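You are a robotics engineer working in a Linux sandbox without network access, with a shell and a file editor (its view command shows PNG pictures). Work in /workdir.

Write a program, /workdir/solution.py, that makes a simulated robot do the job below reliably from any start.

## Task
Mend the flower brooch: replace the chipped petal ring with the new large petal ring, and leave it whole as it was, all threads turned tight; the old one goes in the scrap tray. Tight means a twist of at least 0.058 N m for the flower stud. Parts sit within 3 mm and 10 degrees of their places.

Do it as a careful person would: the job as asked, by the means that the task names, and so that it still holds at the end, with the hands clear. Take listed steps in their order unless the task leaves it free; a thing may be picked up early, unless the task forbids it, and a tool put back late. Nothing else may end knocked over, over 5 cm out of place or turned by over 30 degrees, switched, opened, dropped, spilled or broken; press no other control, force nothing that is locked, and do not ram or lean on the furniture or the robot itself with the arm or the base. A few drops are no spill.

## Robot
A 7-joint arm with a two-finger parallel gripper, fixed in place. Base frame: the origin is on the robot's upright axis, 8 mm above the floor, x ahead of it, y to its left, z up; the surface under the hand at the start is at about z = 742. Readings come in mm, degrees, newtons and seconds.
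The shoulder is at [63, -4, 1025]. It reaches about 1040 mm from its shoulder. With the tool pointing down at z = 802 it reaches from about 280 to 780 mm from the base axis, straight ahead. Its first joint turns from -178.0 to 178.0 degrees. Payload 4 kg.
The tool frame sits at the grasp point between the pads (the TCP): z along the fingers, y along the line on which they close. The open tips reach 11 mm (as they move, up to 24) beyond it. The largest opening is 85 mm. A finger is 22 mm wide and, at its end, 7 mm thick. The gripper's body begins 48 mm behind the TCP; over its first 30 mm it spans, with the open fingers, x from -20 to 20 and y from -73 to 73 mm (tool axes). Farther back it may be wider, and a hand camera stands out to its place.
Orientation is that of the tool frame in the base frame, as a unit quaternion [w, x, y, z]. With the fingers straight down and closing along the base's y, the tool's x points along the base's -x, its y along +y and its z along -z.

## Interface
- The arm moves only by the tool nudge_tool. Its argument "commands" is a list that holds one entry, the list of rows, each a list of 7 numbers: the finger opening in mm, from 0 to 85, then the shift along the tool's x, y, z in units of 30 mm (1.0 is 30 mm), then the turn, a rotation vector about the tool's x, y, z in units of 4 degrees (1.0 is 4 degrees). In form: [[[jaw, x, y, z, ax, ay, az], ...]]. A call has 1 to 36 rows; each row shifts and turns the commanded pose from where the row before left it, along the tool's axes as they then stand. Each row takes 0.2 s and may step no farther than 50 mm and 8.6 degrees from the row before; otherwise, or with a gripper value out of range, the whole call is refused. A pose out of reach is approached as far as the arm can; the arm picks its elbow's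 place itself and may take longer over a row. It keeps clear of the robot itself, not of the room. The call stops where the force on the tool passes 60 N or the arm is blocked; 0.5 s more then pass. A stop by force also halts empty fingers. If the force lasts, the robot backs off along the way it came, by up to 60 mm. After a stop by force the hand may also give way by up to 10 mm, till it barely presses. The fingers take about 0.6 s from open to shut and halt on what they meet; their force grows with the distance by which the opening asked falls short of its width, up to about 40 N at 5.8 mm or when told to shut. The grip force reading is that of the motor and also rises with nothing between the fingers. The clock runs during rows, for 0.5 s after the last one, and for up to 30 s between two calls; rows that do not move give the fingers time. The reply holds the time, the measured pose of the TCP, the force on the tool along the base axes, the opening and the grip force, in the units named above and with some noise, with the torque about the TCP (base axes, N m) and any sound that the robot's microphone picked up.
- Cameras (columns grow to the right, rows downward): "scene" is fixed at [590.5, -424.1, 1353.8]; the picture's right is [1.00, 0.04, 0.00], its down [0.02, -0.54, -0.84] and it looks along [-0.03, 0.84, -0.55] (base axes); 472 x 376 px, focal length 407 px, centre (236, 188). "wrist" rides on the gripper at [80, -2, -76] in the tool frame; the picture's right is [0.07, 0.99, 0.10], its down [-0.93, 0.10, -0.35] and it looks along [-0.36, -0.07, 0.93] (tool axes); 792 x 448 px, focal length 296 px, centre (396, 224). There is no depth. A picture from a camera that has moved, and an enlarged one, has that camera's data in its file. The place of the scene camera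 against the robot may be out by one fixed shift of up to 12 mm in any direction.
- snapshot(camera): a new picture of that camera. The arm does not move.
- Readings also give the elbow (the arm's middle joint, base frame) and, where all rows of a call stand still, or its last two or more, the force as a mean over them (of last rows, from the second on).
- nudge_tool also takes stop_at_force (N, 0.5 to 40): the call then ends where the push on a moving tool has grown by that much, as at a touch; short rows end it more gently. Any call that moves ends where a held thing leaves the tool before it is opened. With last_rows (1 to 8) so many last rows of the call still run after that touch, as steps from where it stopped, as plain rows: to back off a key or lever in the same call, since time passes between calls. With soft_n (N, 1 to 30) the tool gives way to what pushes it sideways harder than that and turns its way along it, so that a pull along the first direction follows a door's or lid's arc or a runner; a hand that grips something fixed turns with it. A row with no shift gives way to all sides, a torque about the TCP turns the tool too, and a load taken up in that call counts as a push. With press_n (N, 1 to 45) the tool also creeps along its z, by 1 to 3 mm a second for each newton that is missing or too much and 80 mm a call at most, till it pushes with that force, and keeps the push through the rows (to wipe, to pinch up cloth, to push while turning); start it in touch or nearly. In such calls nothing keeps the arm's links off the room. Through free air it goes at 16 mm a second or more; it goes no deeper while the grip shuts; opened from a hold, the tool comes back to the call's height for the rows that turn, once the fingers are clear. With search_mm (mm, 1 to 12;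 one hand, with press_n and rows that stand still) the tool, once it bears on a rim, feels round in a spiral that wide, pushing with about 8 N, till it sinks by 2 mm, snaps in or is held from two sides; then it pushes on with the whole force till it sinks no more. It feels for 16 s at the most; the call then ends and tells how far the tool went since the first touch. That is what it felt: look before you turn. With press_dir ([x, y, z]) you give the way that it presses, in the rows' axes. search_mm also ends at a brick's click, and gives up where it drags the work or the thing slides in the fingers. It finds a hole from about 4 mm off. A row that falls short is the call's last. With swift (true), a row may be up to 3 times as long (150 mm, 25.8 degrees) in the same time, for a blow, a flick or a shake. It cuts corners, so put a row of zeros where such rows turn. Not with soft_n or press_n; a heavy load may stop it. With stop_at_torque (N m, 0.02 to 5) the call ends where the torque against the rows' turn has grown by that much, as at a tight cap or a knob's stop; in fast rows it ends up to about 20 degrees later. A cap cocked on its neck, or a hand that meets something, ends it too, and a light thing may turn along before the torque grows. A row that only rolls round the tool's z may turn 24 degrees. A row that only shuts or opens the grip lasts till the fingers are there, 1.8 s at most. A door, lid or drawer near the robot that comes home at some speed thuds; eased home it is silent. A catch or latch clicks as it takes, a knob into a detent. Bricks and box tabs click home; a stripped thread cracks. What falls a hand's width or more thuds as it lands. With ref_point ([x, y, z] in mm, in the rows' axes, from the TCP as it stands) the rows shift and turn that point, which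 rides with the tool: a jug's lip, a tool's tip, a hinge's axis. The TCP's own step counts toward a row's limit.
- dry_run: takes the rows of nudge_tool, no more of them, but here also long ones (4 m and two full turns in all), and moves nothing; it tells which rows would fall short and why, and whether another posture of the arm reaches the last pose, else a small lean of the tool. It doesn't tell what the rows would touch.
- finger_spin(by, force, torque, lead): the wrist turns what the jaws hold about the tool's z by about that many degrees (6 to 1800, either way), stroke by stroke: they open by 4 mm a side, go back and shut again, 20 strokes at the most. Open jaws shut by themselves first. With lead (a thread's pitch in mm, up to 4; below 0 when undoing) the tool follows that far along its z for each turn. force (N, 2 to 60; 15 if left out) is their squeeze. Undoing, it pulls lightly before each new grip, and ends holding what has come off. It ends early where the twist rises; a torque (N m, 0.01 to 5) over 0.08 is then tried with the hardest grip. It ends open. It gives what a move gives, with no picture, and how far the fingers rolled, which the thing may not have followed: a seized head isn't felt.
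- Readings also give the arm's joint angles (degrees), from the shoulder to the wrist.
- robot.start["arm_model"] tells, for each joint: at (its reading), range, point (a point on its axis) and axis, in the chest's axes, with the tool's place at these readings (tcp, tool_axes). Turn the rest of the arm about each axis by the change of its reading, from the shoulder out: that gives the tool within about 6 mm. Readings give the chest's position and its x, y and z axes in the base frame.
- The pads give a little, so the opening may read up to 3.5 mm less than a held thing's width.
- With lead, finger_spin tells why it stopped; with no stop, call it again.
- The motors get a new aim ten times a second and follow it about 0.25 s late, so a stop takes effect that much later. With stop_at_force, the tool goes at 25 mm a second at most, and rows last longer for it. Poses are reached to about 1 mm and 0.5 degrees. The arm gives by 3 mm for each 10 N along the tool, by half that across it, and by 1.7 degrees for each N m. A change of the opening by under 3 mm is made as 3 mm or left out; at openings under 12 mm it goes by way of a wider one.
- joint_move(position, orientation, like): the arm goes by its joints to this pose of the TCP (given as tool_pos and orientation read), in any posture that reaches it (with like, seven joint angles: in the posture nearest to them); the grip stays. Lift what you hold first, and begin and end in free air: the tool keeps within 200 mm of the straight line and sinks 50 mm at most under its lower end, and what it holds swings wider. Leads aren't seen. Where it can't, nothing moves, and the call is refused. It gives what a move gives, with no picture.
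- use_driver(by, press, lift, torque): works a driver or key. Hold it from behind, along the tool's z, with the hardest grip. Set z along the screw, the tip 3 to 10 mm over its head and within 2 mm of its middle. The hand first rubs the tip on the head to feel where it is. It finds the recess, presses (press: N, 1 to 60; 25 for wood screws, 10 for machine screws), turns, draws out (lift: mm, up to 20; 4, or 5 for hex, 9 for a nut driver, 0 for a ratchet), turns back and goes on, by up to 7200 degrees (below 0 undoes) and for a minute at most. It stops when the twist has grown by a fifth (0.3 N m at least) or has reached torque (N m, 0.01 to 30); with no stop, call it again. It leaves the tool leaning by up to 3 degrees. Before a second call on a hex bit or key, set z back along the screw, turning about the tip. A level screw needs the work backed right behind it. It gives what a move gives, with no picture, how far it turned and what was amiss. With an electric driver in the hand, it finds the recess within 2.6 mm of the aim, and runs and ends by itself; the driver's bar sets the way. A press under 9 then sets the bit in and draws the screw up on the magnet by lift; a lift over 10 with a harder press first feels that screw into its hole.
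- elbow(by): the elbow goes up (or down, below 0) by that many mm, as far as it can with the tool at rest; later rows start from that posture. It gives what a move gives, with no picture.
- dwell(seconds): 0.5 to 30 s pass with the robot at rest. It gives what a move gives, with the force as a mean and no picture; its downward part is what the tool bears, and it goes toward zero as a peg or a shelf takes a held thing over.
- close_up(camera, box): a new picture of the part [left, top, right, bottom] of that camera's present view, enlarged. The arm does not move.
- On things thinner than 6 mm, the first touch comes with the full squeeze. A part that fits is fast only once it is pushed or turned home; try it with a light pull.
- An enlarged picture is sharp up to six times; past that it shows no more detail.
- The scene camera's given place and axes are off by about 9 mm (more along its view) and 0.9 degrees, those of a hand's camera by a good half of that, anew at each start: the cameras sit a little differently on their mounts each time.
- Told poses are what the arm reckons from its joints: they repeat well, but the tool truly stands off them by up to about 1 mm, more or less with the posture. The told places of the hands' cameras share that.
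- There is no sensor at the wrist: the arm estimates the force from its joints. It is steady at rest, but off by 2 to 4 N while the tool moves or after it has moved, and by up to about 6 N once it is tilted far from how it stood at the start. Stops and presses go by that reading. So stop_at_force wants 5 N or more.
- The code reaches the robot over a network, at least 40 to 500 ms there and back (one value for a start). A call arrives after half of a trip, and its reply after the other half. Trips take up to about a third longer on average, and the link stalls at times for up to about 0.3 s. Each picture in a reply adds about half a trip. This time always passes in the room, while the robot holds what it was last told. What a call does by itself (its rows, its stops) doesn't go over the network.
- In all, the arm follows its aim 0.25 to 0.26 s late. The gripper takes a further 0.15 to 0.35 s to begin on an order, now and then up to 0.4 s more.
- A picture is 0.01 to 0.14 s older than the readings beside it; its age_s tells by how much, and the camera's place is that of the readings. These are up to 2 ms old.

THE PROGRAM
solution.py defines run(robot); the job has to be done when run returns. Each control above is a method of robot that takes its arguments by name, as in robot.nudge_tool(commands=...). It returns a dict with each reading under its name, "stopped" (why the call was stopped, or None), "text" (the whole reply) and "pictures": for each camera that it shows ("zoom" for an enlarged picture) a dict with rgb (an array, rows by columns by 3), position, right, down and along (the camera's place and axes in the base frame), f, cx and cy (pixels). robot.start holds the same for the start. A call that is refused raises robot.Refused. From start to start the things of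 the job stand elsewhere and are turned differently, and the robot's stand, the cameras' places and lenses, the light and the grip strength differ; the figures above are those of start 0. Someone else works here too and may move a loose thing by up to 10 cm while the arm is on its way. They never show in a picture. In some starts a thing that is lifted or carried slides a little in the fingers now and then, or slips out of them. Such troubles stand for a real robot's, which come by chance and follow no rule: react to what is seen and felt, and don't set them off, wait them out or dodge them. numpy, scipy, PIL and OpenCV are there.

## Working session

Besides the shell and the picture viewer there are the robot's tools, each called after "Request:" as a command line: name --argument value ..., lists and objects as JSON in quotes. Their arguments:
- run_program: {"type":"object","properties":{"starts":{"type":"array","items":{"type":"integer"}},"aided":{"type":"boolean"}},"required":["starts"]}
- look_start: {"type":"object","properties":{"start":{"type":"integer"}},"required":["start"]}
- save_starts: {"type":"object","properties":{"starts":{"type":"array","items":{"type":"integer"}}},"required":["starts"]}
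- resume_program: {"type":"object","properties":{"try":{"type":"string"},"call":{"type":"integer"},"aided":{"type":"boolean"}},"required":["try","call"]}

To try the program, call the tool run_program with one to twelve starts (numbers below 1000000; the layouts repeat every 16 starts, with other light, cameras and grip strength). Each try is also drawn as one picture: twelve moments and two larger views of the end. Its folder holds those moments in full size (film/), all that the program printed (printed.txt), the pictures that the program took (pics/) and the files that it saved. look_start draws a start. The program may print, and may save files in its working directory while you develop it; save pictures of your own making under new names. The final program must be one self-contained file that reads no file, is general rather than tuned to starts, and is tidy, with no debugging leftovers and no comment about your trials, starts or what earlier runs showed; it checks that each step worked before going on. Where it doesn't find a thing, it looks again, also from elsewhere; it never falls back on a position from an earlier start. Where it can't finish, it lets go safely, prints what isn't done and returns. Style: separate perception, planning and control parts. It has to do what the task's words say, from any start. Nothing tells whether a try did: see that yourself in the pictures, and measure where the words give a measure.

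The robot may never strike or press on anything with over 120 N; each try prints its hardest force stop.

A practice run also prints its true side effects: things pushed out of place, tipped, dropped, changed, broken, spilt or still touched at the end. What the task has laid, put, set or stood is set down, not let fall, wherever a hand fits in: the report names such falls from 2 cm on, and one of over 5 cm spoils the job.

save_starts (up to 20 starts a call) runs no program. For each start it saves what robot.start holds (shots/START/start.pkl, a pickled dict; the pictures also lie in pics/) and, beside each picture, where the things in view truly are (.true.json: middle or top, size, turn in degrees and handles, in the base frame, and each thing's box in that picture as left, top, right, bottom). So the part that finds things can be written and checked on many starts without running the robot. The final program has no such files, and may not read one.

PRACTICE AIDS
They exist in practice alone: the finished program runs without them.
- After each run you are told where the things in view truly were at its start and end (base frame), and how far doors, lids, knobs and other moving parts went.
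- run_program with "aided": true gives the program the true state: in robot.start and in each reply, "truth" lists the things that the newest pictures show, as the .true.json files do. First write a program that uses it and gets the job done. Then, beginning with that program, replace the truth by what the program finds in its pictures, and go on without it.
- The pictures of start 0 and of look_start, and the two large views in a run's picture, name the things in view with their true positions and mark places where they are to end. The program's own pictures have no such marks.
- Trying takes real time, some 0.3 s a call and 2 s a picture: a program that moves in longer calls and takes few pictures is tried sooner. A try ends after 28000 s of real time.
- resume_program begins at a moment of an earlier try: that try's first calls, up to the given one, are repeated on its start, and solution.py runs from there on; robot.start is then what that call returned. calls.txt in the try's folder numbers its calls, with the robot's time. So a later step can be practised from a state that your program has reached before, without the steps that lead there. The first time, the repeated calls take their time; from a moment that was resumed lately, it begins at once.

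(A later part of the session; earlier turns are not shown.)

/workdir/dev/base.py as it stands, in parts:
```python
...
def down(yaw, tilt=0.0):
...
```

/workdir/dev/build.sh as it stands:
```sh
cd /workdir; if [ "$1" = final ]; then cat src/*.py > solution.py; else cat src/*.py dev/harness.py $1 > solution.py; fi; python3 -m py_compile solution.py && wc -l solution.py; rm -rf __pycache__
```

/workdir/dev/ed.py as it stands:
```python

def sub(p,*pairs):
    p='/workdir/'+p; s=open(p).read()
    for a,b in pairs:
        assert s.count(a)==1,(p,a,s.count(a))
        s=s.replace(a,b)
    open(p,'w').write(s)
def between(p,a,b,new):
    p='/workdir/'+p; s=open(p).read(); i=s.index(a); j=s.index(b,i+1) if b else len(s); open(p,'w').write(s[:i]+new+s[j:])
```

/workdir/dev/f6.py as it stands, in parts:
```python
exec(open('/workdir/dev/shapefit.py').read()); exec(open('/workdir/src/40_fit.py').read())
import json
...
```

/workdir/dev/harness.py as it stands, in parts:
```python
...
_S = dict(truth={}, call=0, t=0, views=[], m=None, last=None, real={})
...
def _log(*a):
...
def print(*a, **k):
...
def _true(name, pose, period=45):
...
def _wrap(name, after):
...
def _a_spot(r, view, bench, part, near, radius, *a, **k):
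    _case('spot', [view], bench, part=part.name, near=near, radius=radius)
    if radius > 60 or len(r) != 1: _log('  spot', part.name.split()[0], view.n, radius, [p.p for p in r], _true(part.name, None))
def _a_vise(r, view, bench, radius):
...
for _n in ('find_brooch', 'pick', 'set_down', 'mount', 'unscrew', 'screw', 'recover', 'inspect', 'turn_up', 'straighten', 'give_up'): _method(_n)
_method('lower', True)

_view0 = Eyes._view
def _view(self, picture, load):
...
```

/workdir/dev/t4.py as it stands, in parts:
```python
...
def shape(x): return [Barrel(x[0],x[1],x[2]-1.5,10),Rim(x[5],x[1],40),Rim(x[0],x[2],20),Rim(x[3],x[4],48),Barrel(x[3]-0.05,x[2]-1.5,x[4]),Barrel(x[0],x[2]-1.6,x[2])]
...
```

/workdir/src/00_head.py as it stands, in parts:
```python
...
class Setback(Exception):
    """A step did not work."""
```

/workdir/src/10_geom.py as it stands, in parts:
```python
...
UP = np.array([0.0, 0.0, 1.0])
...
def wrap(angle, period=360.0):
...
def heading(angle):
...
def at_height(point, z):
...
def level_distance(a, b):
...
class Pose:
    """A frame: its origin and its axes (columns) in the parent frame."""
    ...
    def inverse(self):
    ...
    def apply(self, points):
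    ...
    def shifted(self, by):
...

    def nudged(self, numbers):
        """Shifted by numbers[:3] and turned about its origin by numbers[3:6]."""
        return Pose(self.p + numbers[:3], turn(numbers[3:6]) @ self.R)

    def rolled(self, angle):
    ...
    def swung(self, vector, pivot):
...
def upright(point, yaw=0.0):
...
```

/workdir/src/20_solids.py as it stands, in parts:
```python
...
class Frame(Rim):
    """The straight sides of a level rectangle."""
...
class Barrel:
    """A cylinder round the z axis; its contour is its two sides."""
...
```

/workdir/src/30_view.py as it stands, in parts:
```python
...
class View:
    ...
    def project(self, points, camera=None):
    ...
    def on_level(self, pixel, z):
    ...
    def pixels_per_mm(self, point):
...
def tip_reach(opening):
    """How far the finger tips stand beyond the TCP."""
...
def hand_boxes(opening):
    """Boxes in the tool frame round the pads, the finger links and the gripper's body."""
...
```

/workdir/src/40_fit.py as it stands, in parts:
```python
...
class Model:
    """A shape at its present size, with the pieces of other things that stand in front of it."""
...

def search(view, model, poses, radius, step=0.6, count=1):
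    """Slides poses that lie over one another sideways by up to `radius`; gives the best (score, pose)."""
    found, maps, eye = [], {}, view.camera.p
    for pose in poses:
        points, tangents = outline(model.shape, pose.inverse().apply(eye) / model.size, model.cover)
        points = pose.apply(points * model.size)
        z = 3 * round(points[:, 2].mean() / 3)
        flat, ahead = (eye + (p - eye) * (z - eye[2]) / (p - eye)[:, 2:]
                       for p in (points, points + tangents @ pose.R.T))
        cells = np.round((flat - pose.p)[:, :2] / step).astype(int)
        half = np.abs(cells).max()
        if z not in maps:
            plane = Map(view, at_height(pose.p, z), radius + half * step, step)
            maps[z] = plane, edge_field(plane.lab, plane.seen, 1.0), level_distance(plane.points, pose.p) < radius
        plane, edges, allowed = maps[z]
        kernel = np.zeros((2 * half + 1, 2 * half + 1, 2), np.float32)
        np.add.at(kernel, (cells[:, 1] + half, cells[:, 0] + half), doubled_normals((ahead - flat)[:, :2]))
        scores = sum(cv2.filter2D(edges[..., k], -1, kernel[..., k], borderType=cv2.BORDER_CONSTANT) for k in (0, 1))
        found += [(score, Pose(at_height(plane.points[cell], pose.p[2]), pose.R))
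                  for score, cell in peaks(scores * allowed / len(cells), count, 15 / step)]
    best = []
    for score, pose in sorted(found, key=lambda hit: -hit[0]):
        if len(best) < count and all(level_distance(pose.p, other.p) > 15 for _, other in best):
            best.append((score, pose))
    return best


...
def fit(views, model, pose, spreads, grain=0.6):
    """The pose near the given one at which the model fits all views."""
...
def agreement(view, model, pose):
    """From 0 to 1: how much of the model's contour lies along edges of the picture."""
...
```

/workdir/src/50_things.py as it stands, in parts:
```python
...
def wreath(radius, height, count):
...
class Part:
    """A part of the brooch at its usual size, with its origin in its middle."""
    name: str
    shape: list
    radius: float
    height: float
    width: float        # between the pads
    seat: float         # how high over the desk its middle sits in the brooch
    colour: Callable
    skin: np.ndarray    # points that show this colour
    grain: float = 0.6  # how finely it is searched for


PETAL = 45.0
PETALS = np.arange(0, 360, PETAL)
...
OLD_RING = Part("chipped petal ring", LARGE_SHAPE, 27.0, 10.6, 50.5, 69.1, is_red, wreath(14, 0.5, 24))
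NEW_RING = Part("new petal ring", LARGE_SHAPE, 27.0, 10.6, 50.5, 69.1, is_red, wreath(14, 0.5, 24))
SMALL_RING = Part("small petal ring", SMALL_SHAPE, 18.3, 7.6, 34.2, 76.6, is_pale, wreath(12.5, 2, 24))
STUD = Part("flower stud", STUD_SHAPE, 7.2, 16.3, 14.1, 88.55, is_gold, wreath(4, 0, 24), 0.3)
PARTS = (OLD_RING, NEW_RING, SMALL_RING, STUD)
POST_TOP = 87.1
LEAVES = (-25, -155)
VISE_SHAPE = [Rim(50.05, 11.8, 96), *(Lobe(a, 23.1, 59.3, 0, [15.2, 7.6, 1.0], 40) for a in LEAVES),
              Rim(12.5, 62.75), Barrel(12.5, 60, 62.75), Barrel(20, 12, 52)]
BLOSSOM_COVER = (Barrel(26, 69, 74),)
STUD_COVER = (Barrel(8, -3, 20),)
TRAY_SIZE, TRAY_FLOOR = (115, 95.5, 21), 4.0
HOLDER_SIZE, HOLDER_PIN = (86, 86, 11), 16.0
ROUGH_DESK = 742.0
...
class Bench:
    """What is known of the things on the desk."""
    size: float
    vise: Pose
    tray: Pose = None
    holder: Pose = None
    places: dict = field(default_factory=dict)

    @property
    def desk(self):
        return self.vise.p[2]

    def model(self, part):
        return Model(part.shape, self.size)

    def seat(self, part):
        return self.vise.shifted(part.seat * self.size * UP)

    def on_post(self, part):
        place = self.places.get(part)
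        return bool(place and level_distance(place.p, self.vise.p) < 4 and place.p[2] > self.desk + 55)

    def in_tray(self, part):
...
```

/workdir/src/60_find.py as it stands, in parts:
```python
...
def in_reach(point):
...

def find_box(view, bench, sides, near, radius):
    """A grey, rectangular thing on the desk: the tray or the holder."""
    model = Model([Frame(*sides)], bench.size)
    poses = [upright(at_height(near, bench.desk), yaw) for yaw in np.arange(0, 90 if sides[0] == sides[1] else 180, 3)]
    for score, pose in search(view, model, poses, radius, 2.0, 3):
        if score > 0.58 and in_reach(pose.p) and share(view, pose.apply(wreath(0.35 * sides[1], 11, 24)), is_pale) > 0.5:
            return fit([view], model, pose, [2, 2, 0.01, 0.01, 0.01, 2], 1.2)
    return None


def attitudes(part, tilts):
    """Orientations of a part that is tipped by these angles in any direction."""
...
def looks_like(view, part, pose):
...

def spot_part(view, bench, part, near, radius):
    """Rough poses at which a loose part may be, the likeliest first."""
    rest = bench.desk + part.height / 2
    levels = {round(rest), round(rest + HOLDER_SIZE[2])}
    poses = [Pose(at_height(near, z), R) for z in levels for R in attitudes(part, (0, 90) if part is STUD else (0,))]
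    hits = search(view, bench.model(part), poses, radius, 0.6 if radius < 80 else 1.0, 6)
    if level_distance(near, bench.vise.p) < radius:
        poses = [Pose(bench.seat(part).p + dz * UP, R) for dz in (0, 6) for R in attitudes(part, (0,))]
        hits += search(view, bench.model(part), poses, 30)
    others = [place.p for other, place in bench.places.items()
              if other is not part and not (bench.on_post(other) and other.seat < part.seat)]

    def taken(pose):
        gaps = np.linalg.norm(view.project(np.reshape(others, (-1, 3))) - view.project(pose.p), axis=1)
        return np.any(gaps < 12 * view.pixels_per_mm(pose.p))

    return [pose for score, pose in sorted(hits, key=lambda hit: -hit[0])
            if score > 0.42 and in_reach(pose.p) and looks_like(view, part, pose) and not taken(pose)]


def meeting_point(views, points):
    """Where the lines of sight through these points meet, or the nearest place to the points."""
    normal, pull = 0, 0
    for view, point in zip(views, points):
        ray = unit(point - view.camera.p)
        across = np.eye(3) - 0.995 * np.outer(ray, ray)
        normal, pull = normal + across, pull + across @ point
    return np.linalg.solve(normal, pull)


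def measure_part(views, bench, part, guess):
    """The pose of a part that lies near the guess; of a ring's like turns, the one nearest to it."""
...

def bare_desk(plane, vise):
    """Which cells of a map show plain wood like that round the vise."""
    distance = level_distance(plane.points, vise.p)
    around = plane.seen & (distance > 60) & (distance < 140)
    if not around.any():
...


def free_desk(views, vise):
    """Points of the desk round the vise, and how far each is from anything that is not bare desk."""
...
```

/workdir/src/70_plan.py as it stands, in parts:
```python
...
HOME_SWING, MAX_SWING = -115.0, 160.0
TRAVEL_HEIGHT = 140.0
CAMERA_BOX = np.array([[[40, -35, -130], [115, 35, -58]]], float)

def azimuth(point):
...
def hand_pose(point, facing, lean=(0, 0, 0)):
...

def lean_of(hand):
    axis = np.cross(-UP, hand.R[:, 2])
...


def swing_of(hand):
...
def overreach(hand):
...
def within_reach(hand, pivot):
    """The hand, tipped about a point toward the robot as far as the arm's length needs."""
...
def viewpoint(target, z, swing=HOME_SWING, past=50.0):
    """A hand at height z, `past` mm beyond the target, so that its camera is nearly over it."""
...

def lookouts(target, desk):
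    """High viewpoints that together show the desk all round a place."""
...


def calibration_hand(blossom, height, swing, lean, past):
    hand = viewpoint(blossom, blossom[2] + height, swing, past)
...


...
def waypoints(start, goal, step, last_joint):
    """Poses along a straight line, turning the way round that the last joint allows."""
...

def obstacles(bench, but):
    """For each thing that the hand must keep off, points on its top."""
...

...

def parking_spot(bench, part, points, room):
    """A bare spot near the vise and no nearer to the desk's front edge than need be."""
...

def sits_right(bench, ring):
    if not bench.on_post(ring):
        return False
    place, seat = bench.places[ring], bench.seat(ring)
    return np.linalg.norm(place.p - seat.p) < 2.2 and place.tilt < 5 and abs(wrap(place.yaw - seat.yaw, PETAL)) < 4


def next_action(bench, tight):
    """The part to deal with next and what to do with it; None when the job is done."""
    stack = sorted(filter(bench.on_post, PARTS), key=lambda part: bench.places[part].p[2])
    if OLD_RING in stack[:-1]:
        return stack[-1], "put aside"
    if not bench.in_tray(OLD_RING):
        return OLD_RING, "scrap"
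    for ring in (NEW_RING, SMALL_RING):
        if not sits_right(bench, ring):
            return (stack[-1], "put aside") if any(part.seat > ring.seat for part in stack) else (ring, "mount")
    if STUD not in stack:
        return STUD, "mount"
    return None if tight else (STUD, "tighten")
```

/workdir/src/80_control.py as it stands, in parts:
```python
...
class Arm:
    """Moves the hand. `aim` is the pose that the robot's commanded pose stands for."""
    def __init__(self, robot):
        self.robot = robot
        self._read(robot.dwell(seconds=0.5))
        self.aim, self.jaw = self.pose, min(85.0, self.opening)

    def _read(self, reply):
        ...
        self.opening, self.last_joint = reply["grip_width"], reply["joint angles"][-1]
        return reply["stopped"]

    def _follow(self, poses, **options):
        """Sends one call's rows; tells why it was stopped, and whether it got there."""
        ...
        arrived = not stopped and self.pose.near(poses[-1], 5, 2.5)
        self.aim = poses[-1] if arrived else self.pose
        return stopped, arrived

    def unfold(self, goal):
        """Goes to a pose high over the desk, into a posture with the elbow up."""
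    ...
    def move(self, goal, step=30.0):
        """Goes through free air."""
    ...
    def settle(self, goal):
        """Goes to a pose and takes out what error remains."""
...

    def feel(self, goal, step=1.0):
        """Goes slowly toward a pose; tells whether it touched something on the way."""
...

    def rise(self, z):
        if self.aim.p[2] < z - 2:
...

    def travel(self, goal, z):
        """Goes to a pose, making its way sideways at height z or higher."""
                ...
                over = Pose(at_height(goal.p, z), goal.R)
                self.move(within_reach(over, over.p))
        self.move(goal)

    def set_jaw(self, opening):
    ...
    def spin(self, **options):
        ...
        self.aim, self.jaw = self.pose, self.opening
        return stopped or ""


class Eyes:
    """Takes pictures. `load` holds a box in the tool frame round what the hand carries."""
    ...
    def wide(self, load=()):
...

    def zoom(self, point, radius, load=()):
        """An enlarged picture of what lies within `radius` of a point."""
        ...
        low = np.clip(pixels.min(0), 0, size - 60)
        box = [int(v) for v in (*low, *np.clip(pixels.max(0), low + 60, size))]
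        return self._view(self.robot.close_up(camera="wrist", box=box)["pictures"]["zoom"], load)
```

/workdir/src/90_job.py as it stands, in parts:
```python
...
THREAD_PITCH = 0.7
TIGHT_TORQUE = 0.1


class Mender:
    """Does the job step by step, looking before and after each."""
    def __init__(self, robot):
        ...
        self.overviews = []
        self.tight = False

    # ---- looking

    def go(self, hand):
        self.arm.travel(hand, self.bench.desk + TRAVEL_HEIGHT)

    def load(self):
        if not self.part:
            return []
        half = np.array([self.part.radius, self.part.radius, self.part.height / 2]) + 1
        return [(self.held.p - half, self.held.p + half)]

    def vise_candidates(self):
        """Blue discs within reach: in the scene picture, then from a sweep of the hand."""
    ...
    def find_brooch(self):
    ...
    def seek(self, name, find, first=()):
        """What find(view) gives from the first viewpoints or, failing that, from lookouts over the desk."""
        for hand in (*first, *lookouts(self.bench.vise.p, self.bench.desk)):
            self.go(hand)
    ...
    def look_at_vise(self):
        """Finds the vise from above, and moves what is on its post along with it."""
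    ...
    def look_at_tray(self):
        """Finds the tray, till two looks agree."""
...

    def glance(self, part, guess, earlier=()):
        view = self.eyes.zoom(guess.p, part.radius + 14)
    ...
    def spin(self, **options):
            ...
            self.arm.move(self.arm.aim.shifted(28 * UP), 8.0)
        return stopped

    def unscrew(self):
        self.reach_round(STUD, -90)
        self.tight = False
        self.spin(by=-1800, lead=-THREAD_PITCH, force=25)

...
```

View /workdir/pics/m.png

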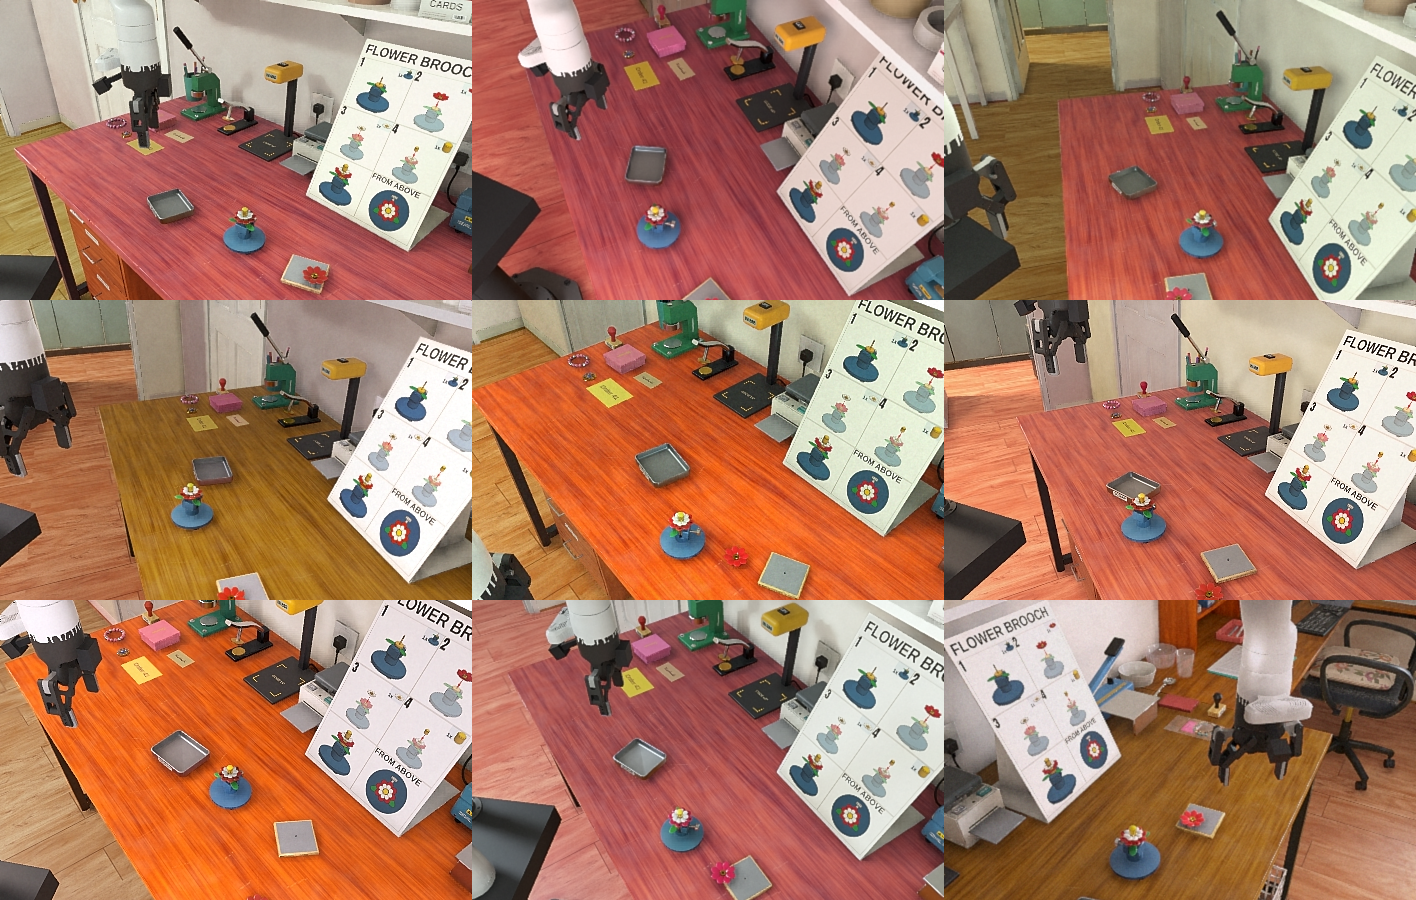

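```bash
cd /workdir && cp -r src old/src_v1 && python3 - <<'E'
exec(open('/workdir/dev/ed.py').read())
sub('src/10_geom.py',
("""    def nudged(self, numbers):""","""    def backed(self, distance):
        \"\"\"Drawn back along its own z axis.\"\"\"
        return self.shifted(-distance * self.R[:, 2])

    def nudged(self, numbers):"""))

sub('src/50_things.py',
("""    grain: float = 0.6  # how finely it is searched for
""","""    grain: float = 0.6  # how finely it is searched for
    upset: float = 180  # its tilt when it has fallen over
    balance: float = 92  # the tilt from which it still drops on its foot
"""),
("wreath(4, 0, 24), 0.3)","wreath(4, 0, 24), 0.3, 90, 25)"),
("""    places: dict = field(default_factory=dict)
""","""    places: dict = field(default_factory=dict)
    lost: Part = None       # a part that has left the fingers and not been seen since
    thread: str = "tight"   # how the stud sits: tight, loose or jammed
"""),
("""    def on_post(self, part):
        place = self.places.get(part)
        return bool(place and level_distance(place.p, self.vise.p) < 4 and place.p[2] > self.desk + 55)
""","""    def foot(self, part, place):
        \"\"\"The height of the lowest point of a part.\"\"\"
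        hull = np.vstack([wreath(part.radius, part.height / 2, 24), wreath(7, -part.height / 2, 24)])
        return place.apply(hull * self.size)[:, 2].min()

    def at_post(self, place):
        return level_distance(place.p, self.vise.p) < 4 and place.p[2] > self.desk + 55

    def on_post(self, part):
        return part in self.places and self.at_post(self.places[part])
"""))

between('src/60_find.py','def spot_part(','def meeting_point(','''def could_lie(bench, part, pose):
    """Whether there is room for a part at this pose, and something to bear it."""
    height = pose.p[2] - bench.desk
    if any(np.linalg.norm(pose.p - place.p) < 4 for other, place in bench.places.items() if other is not part):
        return False
    if level_distance(pose.p, bench.vise.p) < 10:
        return (STUD.seat - 4 if part is STUD else 60) < height / bench.size < 105
    return in_reach(pose.p) and -4 < height < (100 if level_distance(pose.p, bench.vise.p) < 50 else 45)


def spot_part(view, bench, part, near, radius):
    """Rough poses at which a part may be, as (score, pose) with the likeliest first."""
    turns = attitudes(part, (0, part.upset))
    poses = [Pose(at_height(near, bench.desk + part.height / 2 + dz), R) for dz in (0, HOLDER_SIZE[2]) for R in turns]
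    hits = search(view, bench.model(part), poses, radius, 0.6 if radius < 80 or part is STUD else 1.0, 6)
    if level_distance(near, bench.vise.p) < radius:
        poses = [Pose(bench.seat(part).p + dz * UP, R) for dz in (-8, 0, 8) for R in turns]
        hits += search(view, bench.model(part), poses, 36)
    others = [place.p for other, place in bench.places.items()
              if other is not part and not (bench.on_post(other) and other.seat < part.seat)]

    def taken(pose):
        gaps = np.linalg.norm(view.project(np.reshape(others, (-1, 3))) - view.project(pose.p), axis=1)
        return np.any(gaps < 12 * view.pixels_per_mm(pose.p))

    return [(score, pose) for score, pose in best_first(hits)
            if score > 0.42 and could_lie(bench, part, pose) and looks_like(view, part, pose) and not taken(pose)]


''')
sub('src/60_find.py',("def bare_desk(",'''def measure_stud_on_post(views, bench, guess):
    """The pose of the stud where only its height is in doubt."""
    model = bench.model(STUD)
    starts = [upright(at_height(bench.vise.p, guess.p[2] + dz)) for dz in (-1.5, 0, 1.5)]
    poses = [fit(views, model, start, [0.1, 0.1, 3, 0.01, 0.01, 0.01], STUD.grain) for start in starts]
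    return max(poses, key=lambda pose: sum(agreement(view, model, pose) for view in views))


def measure_covered_ring(views, bench, ring):
    """The pose of a ring in the whole brooch, where the parts over it hide its middle."""
    model = Model(ring.shape, bench.size, STUD_COVER if ring is SMALL_RING else SMALL_RING_COVER)
    poses = [bench.places[ring].rolled(roll) for roll in np.arange(-21, 24, 3)]
    pose = fit(views, model, search(views[0], model, poses, 3)[0][1], [1, 1, 1, 2, 2, 4])
    return pose if min(agreement(view, model, pose) for view in views) > 0.4 else None


def bare_desk('''))
sub('src/50_things.py',("STUD_COVER = (Barrel(8, -3, 20),)\n","STUD_COVER = (Barrel(8, -3, 20),)\nSMALL_RING_COVER = (Barrel(19, 3, 12), Barrel(8, -5, 28))\n"))
sub('src/40_fit.py',("def search(view",'''def best_first(hits):
    return sorted(hits, key=lambda hit: -hit[0])


def search(view'''),("sorted(found, key=lambda hit: -hit[0]):","best_first(found):"))

sub('src/70_plan.py',
("CAMERA_BOX = np.array([[[40, -35, -130], [115, 35, -58]]], float)","""PITCH_RANGE = (-74, 24)     # from camera up to camera down
CAMERA_AND_WRIST = np.array([[[40, -35, -130], [115, 35, -58]], [[-48, -48, -360], [48, 48, -150]]], float)
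PAD_HALF_WIDTH, GRIP_LEVEL = 11.0, 4.0"""),
("def lean_of(hand):",'''def pitched_hand(point, facing, pitch):
    return hand_pose(point, facing, pitch * heading(facing + 90))


def lean_of(hand):'''))
between('src/70_plan.py','def lookouts(','def calibration_hand(','''def lookouts(bench, near):
    """High viewpoints that together show the desk all round the vise, the nearest first."""
    stances = (0, 150), (0, -115), (0, -25), (0, 65), (220, -25), (220, 150), (-220, 150), (-220, -25)
    side = heading(azimuth(bench.vise.p) + 90)
    hands = [viewpoint(bench.vise.p + aside * side, bench.desk + LOOKOUT_HEIGHT, swing, 0) for aside, swing in stances]
    return sorted(hands, key=lambda hand: round(abs((hand.p - near) @ side) / 50))


''')
sub('src/70_plan.py',("TRAVEL_HEIGHT = 140.0","TRAVEL_HEIGHT, LOOKOUT_HEIGHT = 140.0, 250.0"))
between('src/70_plan.py','def obstacles(','def parking_spot(','''def obstacles(bench, part, place):
    """For each thing that the hand must keep off when it holds a part at a place, points on its top."""
    clouds = [bench.vise.apply(bench.size * VISE_TOPS)]
    if level_distance(place.p, bench.vise.p) > 8:
        clouds.append(bench.vise.apply(np.outer(np.arange(65, 100, 5), UP)))
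    if bench.tray:
        clouds.append(bench.tray.apply(Frame(TRAY_SIZE[0] - 5, TRAY_SIZE[1] - 5, TRAY_SIZE[2]).points))
    if bench.holder:
        clouds += [bench.holder.apply(Frame(*HOLDER_SIZE).points), bench.holder.apply(wreath(2, HOLDER_PIN + 4, 4))]
    return clouds + [there.p + wreath(other.radius, other.height / 2, 24) for other, there in bench.places.items()
                     if other is not part and not (bench.at_post(there) and bench.at_post(place))]


def crowding(hand, boxes, clouds):
    """Grows from 0 as the hand comes within a few mm of things, there or on its way down."""
    way = hand, hand.backed(24), hand.backed(24).shifted(30 * UP)
    total = 0.0
    for cloud in clouds:
        points = np.vstack([pose.inverse().apply(cloud) for pose in way])[:, None]
        gap = np.maximum(boxes[:, 0] - points, points - boxes[:, 1]).max(-1).min()
        total += max(0.0, 6 - gap) ** 2
    return total


def open_width(bench, part):
    return part.width * bench.size + 13


def awkwardness(bench, part, place, swing):
    """A rating of hands at a part: low with room all round, within reach and near the given swing."""
    clouds = obstacles(bench, part, place)
    boxes = np.vstack([CAMERA_AND_WRIST, hand_boxes(part.width * bench.size), hand_boxes(open_width(bench, part))])

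    def rate(hand):
        strain = max(0.0, overreach(hand)) + 10 * max(0.0, abs(swing_of(hand)) - MAX_SWING)
        return crowding(hand, boxes, clouds) + 5 * strain + abs(swing_of(hand) - swing) / 45

    return rate


def tip_level(hand, opening):
    """The height of the lowest corner of the finger tips."""
    return hand.apply([0, 0, tip_reach(opening)])[2] - np.abs(hand.R[2, :2]) @ [PAD_HALF_WIDTH, opening / 2]


def grip_on(bench, part, place, roll, pitch):
    """The hand round a part, with its finger tips a little over the part's foot."""
    width, clearance = part.width * bench.size, 2.5 if part is STUD and bench.at_post(place) else 1.3
    hand = place @ pitched_hand(GRIP_LEVEL * UP, roll, pitch)
    hand = hand.backed(tip_reach(width) - GRIP_LEVEL - part.height * bench.size / 2 + clearance)
    return hand.backed(max(0.0, bench.foot(part, place) + clearance - tip_level(hand, width)) / -hand.R[2, 2])


def plan_grasp(bench, part, place, swing=HOME_SWING):
    """Rings are taken across two pairs of petals, the stud by its barrel.

    A part that has fallen over is taken so that pitching the hand back will stand it up.
    """
    if place.tilt < 2.5:
        place = upright(place.p, place.yaw)
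    rate, righting = awkwardness(bench, part, place, swing), PITCH_RANGE[0] - part.balance + 10
    grips = []
    for roll in np.arange(0, 360, 10) if part is STUD else PETALS + PETAL / 2:
        for pitch in [0] if bench.at_post(place) and place.tilt < 20 else range(-180, 180, 10):
            hand = grip_on(bench, part, place, roll, pitch)
            if hand.tilt > 135 and hand.R[2, 0] > -math.sin(math.radians(PITCH_RANGE[1])):
                askew = min(0.6 * abs(pitch), 10 + 0.8 * abs(wrap(pitch - righting)), 40)
                grips.append((-rate(hand) - askew - 0.2 * (180 - hand.tilt) - 40 * abs(hand.R[2, 1]), hand))
    return best_first(grips)[0][1]


def close_viewpoint(bench, part, place):
    """A hand just short of where it would take a part, but higher beside the vise."""
    hand = plan_grasp(bench, part, place).backed(30)
    if not bench.at_post(place) and level_distance(place.p, bench.vise.p) < part.radius + 60:
        hand = hand.backed(max(0.0, bench.desk + 120 - hand.p[2]))
    return within_reach(hand, place.p)


def plan_placing(bench, part, held, place, rolls=range(0, 360, 10), swing=HOME_SWING):
    """The hand that brings a held part to a place, turned by one of the rolls."""
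    return min((place.rolled(roll) @ held.inverse() for roll in rolls), key=awkwardness(bench, part, place, swing))


def plan_setting_down(bench, part, held, spot, any_way_up):
    """The hand that sets a held part on a spot: so that it ends on its foot or, failing that, as it lay."""
    def unrest(pitch):
        tilt = (pitched_hand(spot, 0, pitch) @ held).tilt
        return min(tilt if tilt < part.balance else math.inf, abs(tilt - part.upset) + (0 if any_way_up else 100))

    pitch = min(np.arange(*PITCH_RANGE, 0.5), key=unrest)
    place = Pose(spot, (pitched_hand(spot, 0, pitch) @ held).R)
    hand = place @ held.inverse()
    hand = hand.shifted((spot[2] - min(bench.foot(part, place), tip_level(hand, part.width * bench.size))) * UP)
    rate = awkwardness(bench, part, place, 0 if pitch < -30 else HOME_SWING)
    return min((hand.swung(angle * UP, spot) for angle in range(0, 360, 10)), key=rate)


def fit_to_mount(part, held):
    """Whether a part sits straight enough in the fingers to go on the post."""
    if part is STUD:
        return held.tilt > 175 and abs(held.p[0]) < 2
    return held.tilt > 160


''')
between('src/70_plan.py','def sits_right(',None,'''def sits_right(bench, ring):
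    """Whether a ring is in its seat; judged more strictly while it can still be set right with ease."""
    if not bench.on_post(ring):
        return False
    place, seat = bench.places[ring], bench.seat(ring)
    distance, angle = (2.8, 8.5) if any(bench.on_post(part) and part.seat > ring.seat for part in PARTS) else (2.2, 5)
    return np.linalg.norm(place.p - seat.p) < distance and max(place.tilt, abs(wrap(place.yaw - seat.yaw, PETAL))) < angle


def next_action(bench):
    """The part to deal with next and what to do with it; None when the job is done."""
    stack = sorted(filter(bench.on_post, PARTS), key=lambda part: bench.places[part].p[2])
    if bench.lost:
        return bench.lost, "find"
    for part, place in bench.places.items():
        if part not in stack and place.p[2] > bench.desk + 45:
            return part, "put aside"
    if OLD_RING in stack[:-1]:
        return stack[-1], "put aside"
    if not bench.in_tray(OLD_RING):
        return OLD_RING, "scrap"
    for ring in (NEW_RING, SMALL_RING):
        if not sits_right(bench, ring):
            return (stack[-1], "put aside") if any(part.seat > ring.seat for part in stack) else (ring, "mount")
    if STUD not in stack or bench.thread == "jammed":
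        return STUD, "mount"
    return None if bench.thread == "tight" else (STUD, "tighten")


def things_undone(bench):
    checks = (("the chipped ring is not in the scrap tray", bench.in_tray(OLD_RING)),
              ("the new ring is not in its seat", sits_right(bench, NEW_RING)),
              ("the small ring is not in its seat", sits_right(bench, SMALL_RING)),
              ("the stud is not screwed tight", bench.on_post(STUD) and bench.thread == "tight"))
    return [fault for fault, done in checks if not done]


''')
sub('src/50_things.py',("BLOSSOM_COVER =","""VISE_TOPS = np.vstack([*(wreath(r, z, 48) for r, z in ((50, 12), (40, 12), (30, 12), (20, 32), (20, 52))),
                       *(r * heading(arm + a) + z * UP for arm, z in ((LEAVES[0], 61), (LEAVES[1], 61), (CLAMP, 50))
                         for r, a in ((25, -18), (25, 18), (33, -10), (33, 10), (38, 0), (44, 0)))])
BLOSSOM_COVER ="""),("LEAVES = (-25, -155)","LEAVES, CLAMP = (-25, -155), 90"))

between('src/80_control.py','    def feel(','    def rise(','''    def feel(self, goal, step=1.0, beyond=0.0):
        """Goes slowly down to a pose, or up to `beyond` mm under it, till something holds the hand up.

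        Tells how far over the pose that was. A stop on the way counts only when it repeats itself.
        """
        short = math.inf
        for _ in range(10):
            poses = waypoints(self.aim, goal.shifted(-beyond * UP), step, self.last_joint)
            stopped, _ = self._follow(poses[:36], stop_at_force=5)
            before, short = short, self.pose.p[2] - goal.p[2]
            if (stopped or len(poses) <= 36) and (short < 1.5 or before - short < 0.5):
                break
        return short

''')
sub('src/80_control.py',
("""        self.aim = poses[-1] if arrived else self.pose
""","""        self.aim = poses[-1] if arrived else self.pose
        if "left the tool" in stopped:
            raise Setback("a part slipped from the fingers")
"""),
("""        return reply["stopped"]
""","""        return reply["stopped"] or ""
"""),
("""        return stopped or ""
""","""        return stopped

    @property
    def gripping(self):
        return self.opening > self.jaw + 0.8
"""),
("def travel(self, goal, z):","def travel(self, goal, z, step):"),
("""                self.move(within_reach(over, over.p))
        self.move(goal)""","""                self.move(within_reach(over, over.p), step)
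        self.move(goal, step)"""),
("""    def zoom(self, point""","""    def _enlarged(self, box, load=()):
        return self._view(self.robot.close_up(camera="wrist", box=[int(v) for v in box])["pictures"]["zoom"], load)

    def tiles(self):
        \"\"\"Enlarged pictures that together cover the wide one.\"\"\"
        height, width = self.lens.rgb.shape[:2]
        for x, y in ((0.3, 0), (0.3, 0.3), (0.3, 0.6), (0, 0), (0, 0.3), (0.6, 0), (0.6, 0.3)):
            yield self._enlarged([x * width, y * height, (x + 0.4) * width, (y + 0.4) * height])

    def zoom(self, point"""),
("""        box = [int(v) for v in (*low, *np.clip(pixels.max(0), low + 60, size))]
        return self._view(self.robot.close_up(camera="wrist", box=box)["pictures"]["zoom"], load)""",
"""        return self._enlarged([*low, *np.clip(pixels.max(0), low + 60, size)], load)"""))

sub('src/90_job.py',
("TIGHT_TORQUE = 0.1\n","TIGHT_TORQUE = 0.11\nMAX_STEPS, MAX_SETBACKS = 90, 12\n"),
("        self.tight = False\n\n    # ---- looking","\n    # ---- looking"),
("self.bench.desk + TRAVEL_HEIGHT)\n\n    def load","self.bench.desk + TRAVEL_HEIGHT, 15.0 if self.part else 30.0)\n\n    def load"),
("lookouts(self.bench.vise.p, self.bench.desk)","lookouts(self.bench, self.bench.vise.p)"))
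between('src/90_job.py','    def load(','    def vise_candidates(','''    def load(self):
        if not self.part:
            return []
        half = np.abs(self.held.R[:, 2]) * self.part.height / 2 + np.hypot(*self.held.R[:, :2].T) * self.part.radius
        return [(self.held.p - half - 1, self.held.p + half + 1)]

''')
between('src/90_job.py','    def glance(',None,'''    def glance(self, part, guess):
        return measure_part([self.eyes.zoom(guess.p, part.radius + 14)], self.bench, part, guess)

    def examine(self, part, guess, view, heights=()):
        """Closes in on what a view seems to show, measuring it anew at each height and from close by."""
        bench, views = self.bench, [view]
        for height in (*heights, None):
            guess = measure_part(views[-2:], bench, part, guess)
            if not (guess and could_lie(bench, part, guess)):
                return None
            if part is NEW_RING and not height and not bench.at_post(guess):
                bench.holder = find_box(self.eyes.wide(), bench, HOLDER_SIZE, guess.p, 110) or bench.holder
            self.arm.jaw = open_width(bench, part) + 10
            self.go(viewpoint(guess.p, bench.desk + height) if height else close_viewpoint(bench, part, guess))
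            views.append(self.eyes.zoom(guess.p, part.radius + (30 if height else 14)))
        place = measure_part(views[-2:], bench, part, guess)
        if place and part is STUD and bench.at_post(place):
            place = measure_stud_on_post(views[-2:], bench, place)
        return place if place and could_lie(bench, part, place) else None

    def look_near(self, part, guess):
        """Looks for a part where it should be."""
        bench = self.bench
        if level_distance(guess.p, bench.vise.p) < 25:
            view, guess = self.look_at_vise(), bench.places[part]
        else:
            self.go(viewpoint(guess.p, bench.desk + TRAVEL_HEIGHT))
            view = self.eyes.zoom(at_height(guess.p, bench.desk + 10), part.radius + 45)
        spotted = [pose for _, pose in spot_part(view, bench, part, guess.p, 45)[:2]]
        guesses = spotted if part is bench.lost else [guess, *spotted]
        return next(filter(None, (self.examine(part, pose, view) for pose in guesses)), None)

    def hunt(self, part, near):
        """Searches the whole desk for a part."""
        bench, tried = self.bench, []
        for hand in lookouts(bench, near):
            self.arm.jaw = 85.0
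            self.go(hand)
            hits = [(score, pose, tile) for tile in self.eyes.tiles()
                    for score, pose in spot_part(tile, bench, part, tile.on_level(tile.centre, bench.desk), 220)]
            fresh = [hit for hit in best_first(hits) if sum(level_distance(hit[1].p, p) < 15 for p in tried) < 2]
            for _, pose, tile in fresh[:4]:
                tried.append(pose.p)
                place = self.examine(part, pose, tile, (LOOKOUT_HEIGHT, TRAVEL_HEIGHT))
                if place:
                    return place
        raise Setback(f"the {part.name} was not found")

    def locate(self, part):
        """Finds a part and measures how it lies."""
        bench = self.bench
        bench.places[part] = self.look_near(part, bench.places[part]) or self.hunt(part, bench.places[part].p)
        if part is bench.lost:
            bench.lost = None
        return bench.places[part]

    def survey(self):
        """Makes sure of the tray and the new ring before anything is taken apart."""
        bench, rings = self.bench, []

        def find_both(view):
            self.overviews.append(view)
            bench.tray = bench.tray or find_box(view, bench, TRAY_SIZE, view.tool.p, 380)
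            rings.extend(spot_part(view, bench, NEW_RING, view.tool.p, 380))
            return bench.tray and rings and len(self.overviews) > 1

        self.seek("scrap tray or the new petal ring", find_both)
        bench.places[NEW_RING] = best_first(rings)[0][1]

    def inspect(self):
        """Looks the finished work over: the old ring in the tray, then the brooch."""
        bench = self.bench
        self.look_at_tray()
        self.locate(OLD_RING)
        views = [self.look_at_vise()]
        self.go(viewpoint(bench.vise.p, bench.desk + TRAVEL_HEIGHT, past=0))
        views.append(self.eyes.zoom(bench.seat(SMALL_RING).p, 42))
        for ring in (NEW_RING, SMALL_RING):
            place = measure_covered_ring(views, bench, ring)
            if not place:
                raise Setback(f"the {ring.name} cannot be made out in the brooch")
            bench.places[ring] = place

    # ---- handling

    def check_hold(self):
        """Measures how the part sits in the fingers now."""
        if not self.arm.gripping:
            raise Setback(f"the {self.part.name} is not in the fingers")
        place = self.glance(self.part, self.arm.pose @ self.held)
        if not place:
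            raise Setback(f"the {self.part.name} cannot be made out in the fingers")
        self.held = self.arm.pose.inverse() @ place

    def reach_round(self, part, swing=HOME_SWING):
        """Brings the open fingers round a part."""
        hand = plan_grasp(self.bench, part, self.bench.places[part], swing)
        self.arm.jaw = open_width(self.bench, part)
        self.go(hand.backed(24))
        self.arm.settle(hand.backed(16))
        if self.arm.feel(hand, 2.0) > 3:
            raise Setback(f"something is in the way at the {part.name}")

    def take_up(self, part):
        """Shuts the fingers on the part between them and lifts it."""
        self.part, self.held = part, self.arm.pose.inverse() @ self.bench.places.pop(part)
        self.arm.set_jaw(part.width * self.bench.size - 4)
        self.arm.move(self.arm.aim.backed(32), 3.0)
        self.check_hold()

    def release(self):
        """Opens the fingers, draws back and sees how the part lies."""
        part, place = self.part, self.arm.pose @ self.held
        self.bench.places[part], self.part = place, None
        self.arm.set_jaw(open_width(self.bench, part))
        self.arm.move(self.arm.aim.backed(28), 8.0)
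        self.bench.places[part] = self.glance(part, place) or self.locate(part)

    def set_down(self, spot):
        def resting():
            return plan_setting_down(self.bench, self.part, self.held, spot, any_way_up=self.part is OLD_RING)

        self.go(resting().shifted(30 * UP))
        self.check_hold()
        hand = resting()
        self.go(hand.shifted(25 * UP))
        if self.arm.feel(hand.shifted(6 * UP), 4.0) > 3 or abs(self.arm.feel(hand, beyond=6)) > 5:
            self.overviews.clear()
            raise Setback(f"the {self.part.name} finds no rest there")
        self.release()

    def put_aside(self):
        def spot_in(*views):
            self.overviews += views
            return self.overviews and parking_spot(self.bench, self.part, *free_desk(self.overviews, self.bench.vise))

        self.set_down((spot_in() or self.seek("bare desk", spot_in)).p)

    def scrap(self):
        self.look_at_tray()
        self.set_down(self.bench.tray.p + TRAY_FLOOR * UP)

    def mount(self):
        """Threads the held part on the post. The stud comes to rest on the post's tip."""
        part, bench = self.part, self.bench
        clear = (POST_TOP - part.seat + part.height / 2) * bench.size

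        def seated():
            rolls = range(0, 360, 10) if part is STUD else PETALS
            if part is SMALL_RING and abs(swing_of(bench.seat(part) @ self.held.inverse())) < MAX_SWING:
                rolls = [0]
            return plan_placing(bench, part, self.held, bench.seat(part), rolls, 90 if part is STUD else HOME_SWING)

        self.look_at_vise()
        self.go(seated().shifted((clear + 18) * UP))
        if not still_there(self.eyes.zoom(bench.vise.p + 30 * UP, 66, self.load()), bench):
            raise Setback("the vise has moved")
        self.check_hold()
        if not fit_to_mount(part, self.held):
            return
        hand = seated()
        self.go(hand.shifted((clear + 12) * UP))
        self.arm.settle(hand.shifted((clear + 3) * UP))
        short = self.arm.feel(hand.shifted((clear - 2) * UP) if part is STUD else hand, beyond=5)
        if not -3.5 < short < (3 if part is STUD else clear - 6):
            raise Setback(f"the {part.name} did not go on the post")
        if part is STUD:
            self.start_thread()
        else:
            self.release()

    def spin(self, **options):
        """Turns the stud between the fingers and lifts it if it comes off; gives the reason for the stop."""
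        bench, start = self.bench, self.arm.pose
        stopped = self.arm.spin(**options)
        bench.places[STUD] = bench.places[STUD].shifted((self.arm.pose.p[2] - start.p[2]) * UP)
        if self.arm.opening < STUD.width * bench.size + 2:
            self.take_up(STUD)
        else:
            self.arm.move(self.arm.aim.backed(28), 8.0)
        return stopped

    def unscrew(self):
        self.reach_round(STUD, -90)
        if self.bench.thread == "tight":
            self.bench.thread = "loose"
        self.spin(by=-1800, lead=-THREAD_PITCH, force=25)

    def start_thread(self):
        self.check_hold()
        self.bench.places[STUD], self.bench.thread, self.part = self.arm.pose @ self.held, "loose", None
        self.spin(by=200, lead=THREAD_PITCH, force=15, torque=TIGHT_TORQUE)

    def tighten(self):
        """Screws the stud down. A twist that rises before the stud is home means a crossed thread."""
        self.reach_round(STUD, 90)
        if "twist" in self.spin(by=1800, lead=THREAD_PITCH, force=15, torque=TIGHT_TORQUE):
            proud = self.locate(STUD).p[2] - self.bench.seat(STUD).p[2]
            self.bench.thread = "tight" if proud < 1.8 else "jammed"

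    # ---- the order of the work

    def step(self, part, action):
        """Does the next piece of an action."""
        bench = self.bench
        if not self.part:
            self.locate(part)
            if next_action(bench) != (part, action):
                return
            if action == "tighten":
                self.tighten()
            elif part is STUD and bench.on_post(STUD):
                self.unscrew()
            else:
                self.reach_round(part)
                self.take_up(part)
        elif self.part is OLD_RING:
            self.scrap()
        elif self.part is part and action == "mount" and fit_to_mount(part, self.held):
            self.mount()
        else:
            self.put_aside()

    def recover(self):
        """After a setback: notes where a part was lost, and gets the hand clear."""
        self.arm.wait(2.0)
        if self.part and not self.arm.gripping:
            self.bench.places[self.part] = self.arm.pose @ self.held
            self.bench.lost, self.part = self.part, None
        self.arm.rise(self.bench.desk + TRAVEL_HEIGHT)

    def mend(self):
        self.find_brooch()
        self.survey()
        setbacks, upset = 0, False
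        for _ in range(MAX_STEPS):
            try:
                if upset:
                    upset = False
                    self.recover()
                todo = next_action(self.bench)
                if todo:
                    self.step(*todo)
                    continue
                self.inspect()
                if not next_action(self.bench):
                    return
            except Setback as setback:
                setbacks, upset = setbacks + 1, True
                if setbacks > MAX_SETBACKS:
                    raise
                print(f"Trying again: {setback}.")
        raise Setback("the work makes no headway")

    def leave(self):
        """Sets down what the hand still holds, and lifts the hand clear."""
        desk = self.bench.desk if self.bench else ROUGH_DESK
        if self.part and self.arm.gripping:
            try:
                self.put_aside()
            except Setback:
                self.arm.feel(Pose(at_height(self.arm.aim.p, desk), self.arm.aim.R), 3.0)
                self.arm.set_jaw(self.arm.opening + 13)
        self.arm.rise(desk + LOOKOUT_HEIGHT)


def run(robot):
    mender = Mender(robot)
    try:
        mender.mend()
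        print("The brooch is mended and the chipped ring is in the scrap tray.")
    except (Setback, robot.Refused) as reason:
        faults = things_undone(mender.bench) if mender.bench else ["the brooch is as it was"]
        print(f"Stopped, as {reason}. Not done: {'; '.join(faults) or 'the last check'}.")
    try:
        mender.leave()
    except (Setback, robot.Refused) as reason:
        print(f"The hand is not clear: {reason}.")
''')
sub('src/80_control.py',("""        self._read(robot.dwell(seconds=0.5))
""","""        self.wait(0.5)
"""),("    def unfold(","""    def wait(self, seconds):
        self._read(self.robot.dwell(seconds=seconds))

    def unfold("""))
sub('src/60_find.py',("def find_box(",'''def still_there(view, bench):
    """Whether the foot of the vise shows where it was."""
    return agreement(view, Model(VISE_SHAPE[:1], bench.size, (*VISE_SHAPE[1:], *BLOSSOM_COVER)), bench.vise) > 0.3


def find_box('''))
E
sed -i "s/for _n in (.*): _method(_n)/for _n in ('find_brooch', 'take_up', 'set_down', 'mount', 'unscrew', 'tighten', 'recover', 'inspect', 'hunt', 'leave'): _method(_n)/; s/^_method('lower', True)//" dev/harness.py
python3 - <<'E'
exec(open('/workdir/dev/ed.py').read())
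sub('dev/harness.py',("if radius > 60 or len(r) != 1: _log('  spot', part.name.split()[0], view.n, radius, [p.p for p in r], _true(part.name, None))",
"if radius > 300 or (radius > 60 and r) or (radius < 60 and len(r) != 1 and not bench.on_post(part)): _log('  spot', part.name.split()[0], view.n, radius, [f'{s:.2f} {p.p} {p.tilt:.0f}' for s, p in r], _true(part.name, None))"),
("_view0 = Eyes._view","""_feel0 = Arm.feel
def _feel(self, goal, step=1.0, beyond=0.0):
    n = _S['call']; r = _feel0(self, goal, step, beyond)
    if beyond or r > 1 or _S['call'] - n > 1: _log('  feel', beyond, '->', round(r, 1), 'calls', _S['call'] - n, 'F', _S['last']['ft_force'])
    return r
Arm.feel = _feel
_wrap('still_there', lambda r, view, bench: _log('  still', view.n, round(agreement(view, Model(VISE_SHAPE[:1], bench.size, (*VISE_SHAPE[1:], *BLOSSOM_COVER)), bench.vise), 2)))
_wrap('measure_stud_on_post', lambda r, views, bench, g: _log('  onpost', r.p - bench.seat(STUD).p, _true('flower stud', r)))
_wrap('measure_covered_ring', lambda r, views, bench, ring: _log('  covered', ring.name, [v.n for v in views], r and np.r_[r.p - bench.seat(ring).p, wrap(r.yaw - bench.vise.yaw, 45), r.tilt], r and [round(agreement(v, Model(ring.shape, bench.size, STUD_COVER if ring is SMALL_RING else SMALL_RING_COVER), r), 2) for v in views], _true(ring.name, r)))

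_view0 = Eyes._view"""))
E
sh dev/build.sh; cat runs/012_start4/trace.txt | grep spin | head -2; grep -n "come off" -A2 runs/010_start0/trace.txt
```

```text
1598 solution.py
31 finger_spin {'by': -120, 'lead': -0.7, 'force': 25} [60.6, [511.0, 436.9, 859.4], [-0.4, -0.4, -0.3], [0.19, -0.05, 0.06], 22.4, 0.1, [41.4, 52.7, -6.3, 58.4, 5.5, 68.9, 112.0], None] []
39 finger_spin {'by': 600, 'lead': 0.7, 'force': 15, 'torque': 0.03} [85.1, [511.9, 436.4, 859.3], [0.3, -1.0, 0.2], [0.34, -0.01, -0.09], 21.7, 0.1, [55.2, 53.9, 26.8, 59.2, -22.7, 71.4, -34.2], 'the twist at the wrist rose to the torque asked for'] []
85:85 finger_spin {'by': -1800, 'lead': -0.7, 'force': 25} [370.9, [583.0, 285.1, 858.5], [-0.7, -0.6, 0.1], [0.02, -0.2, 0.0], 13.9, 39.4, [8.3, 56.4, -46.5, 66.9, 39.6, 71.8, 161.7], 'it has come off its thread and is still held'] []
86-86 nudge_tool {'commands': (12, 0.0)} [374.0, [583.6, 285.6, 890.5], [-1.2, -0.2, -0.2], [0.05, -0.33, 0.08], 13.9, 40.1, [8.4, 54.5, -47.4, 64.3, 38.2, 75.7, 163.0], None] []
87-87 close_up {'camera': 'wrist', 'box': [363, 275, 470, 382]} [None, None, None, None, None, None, None, None] []
```

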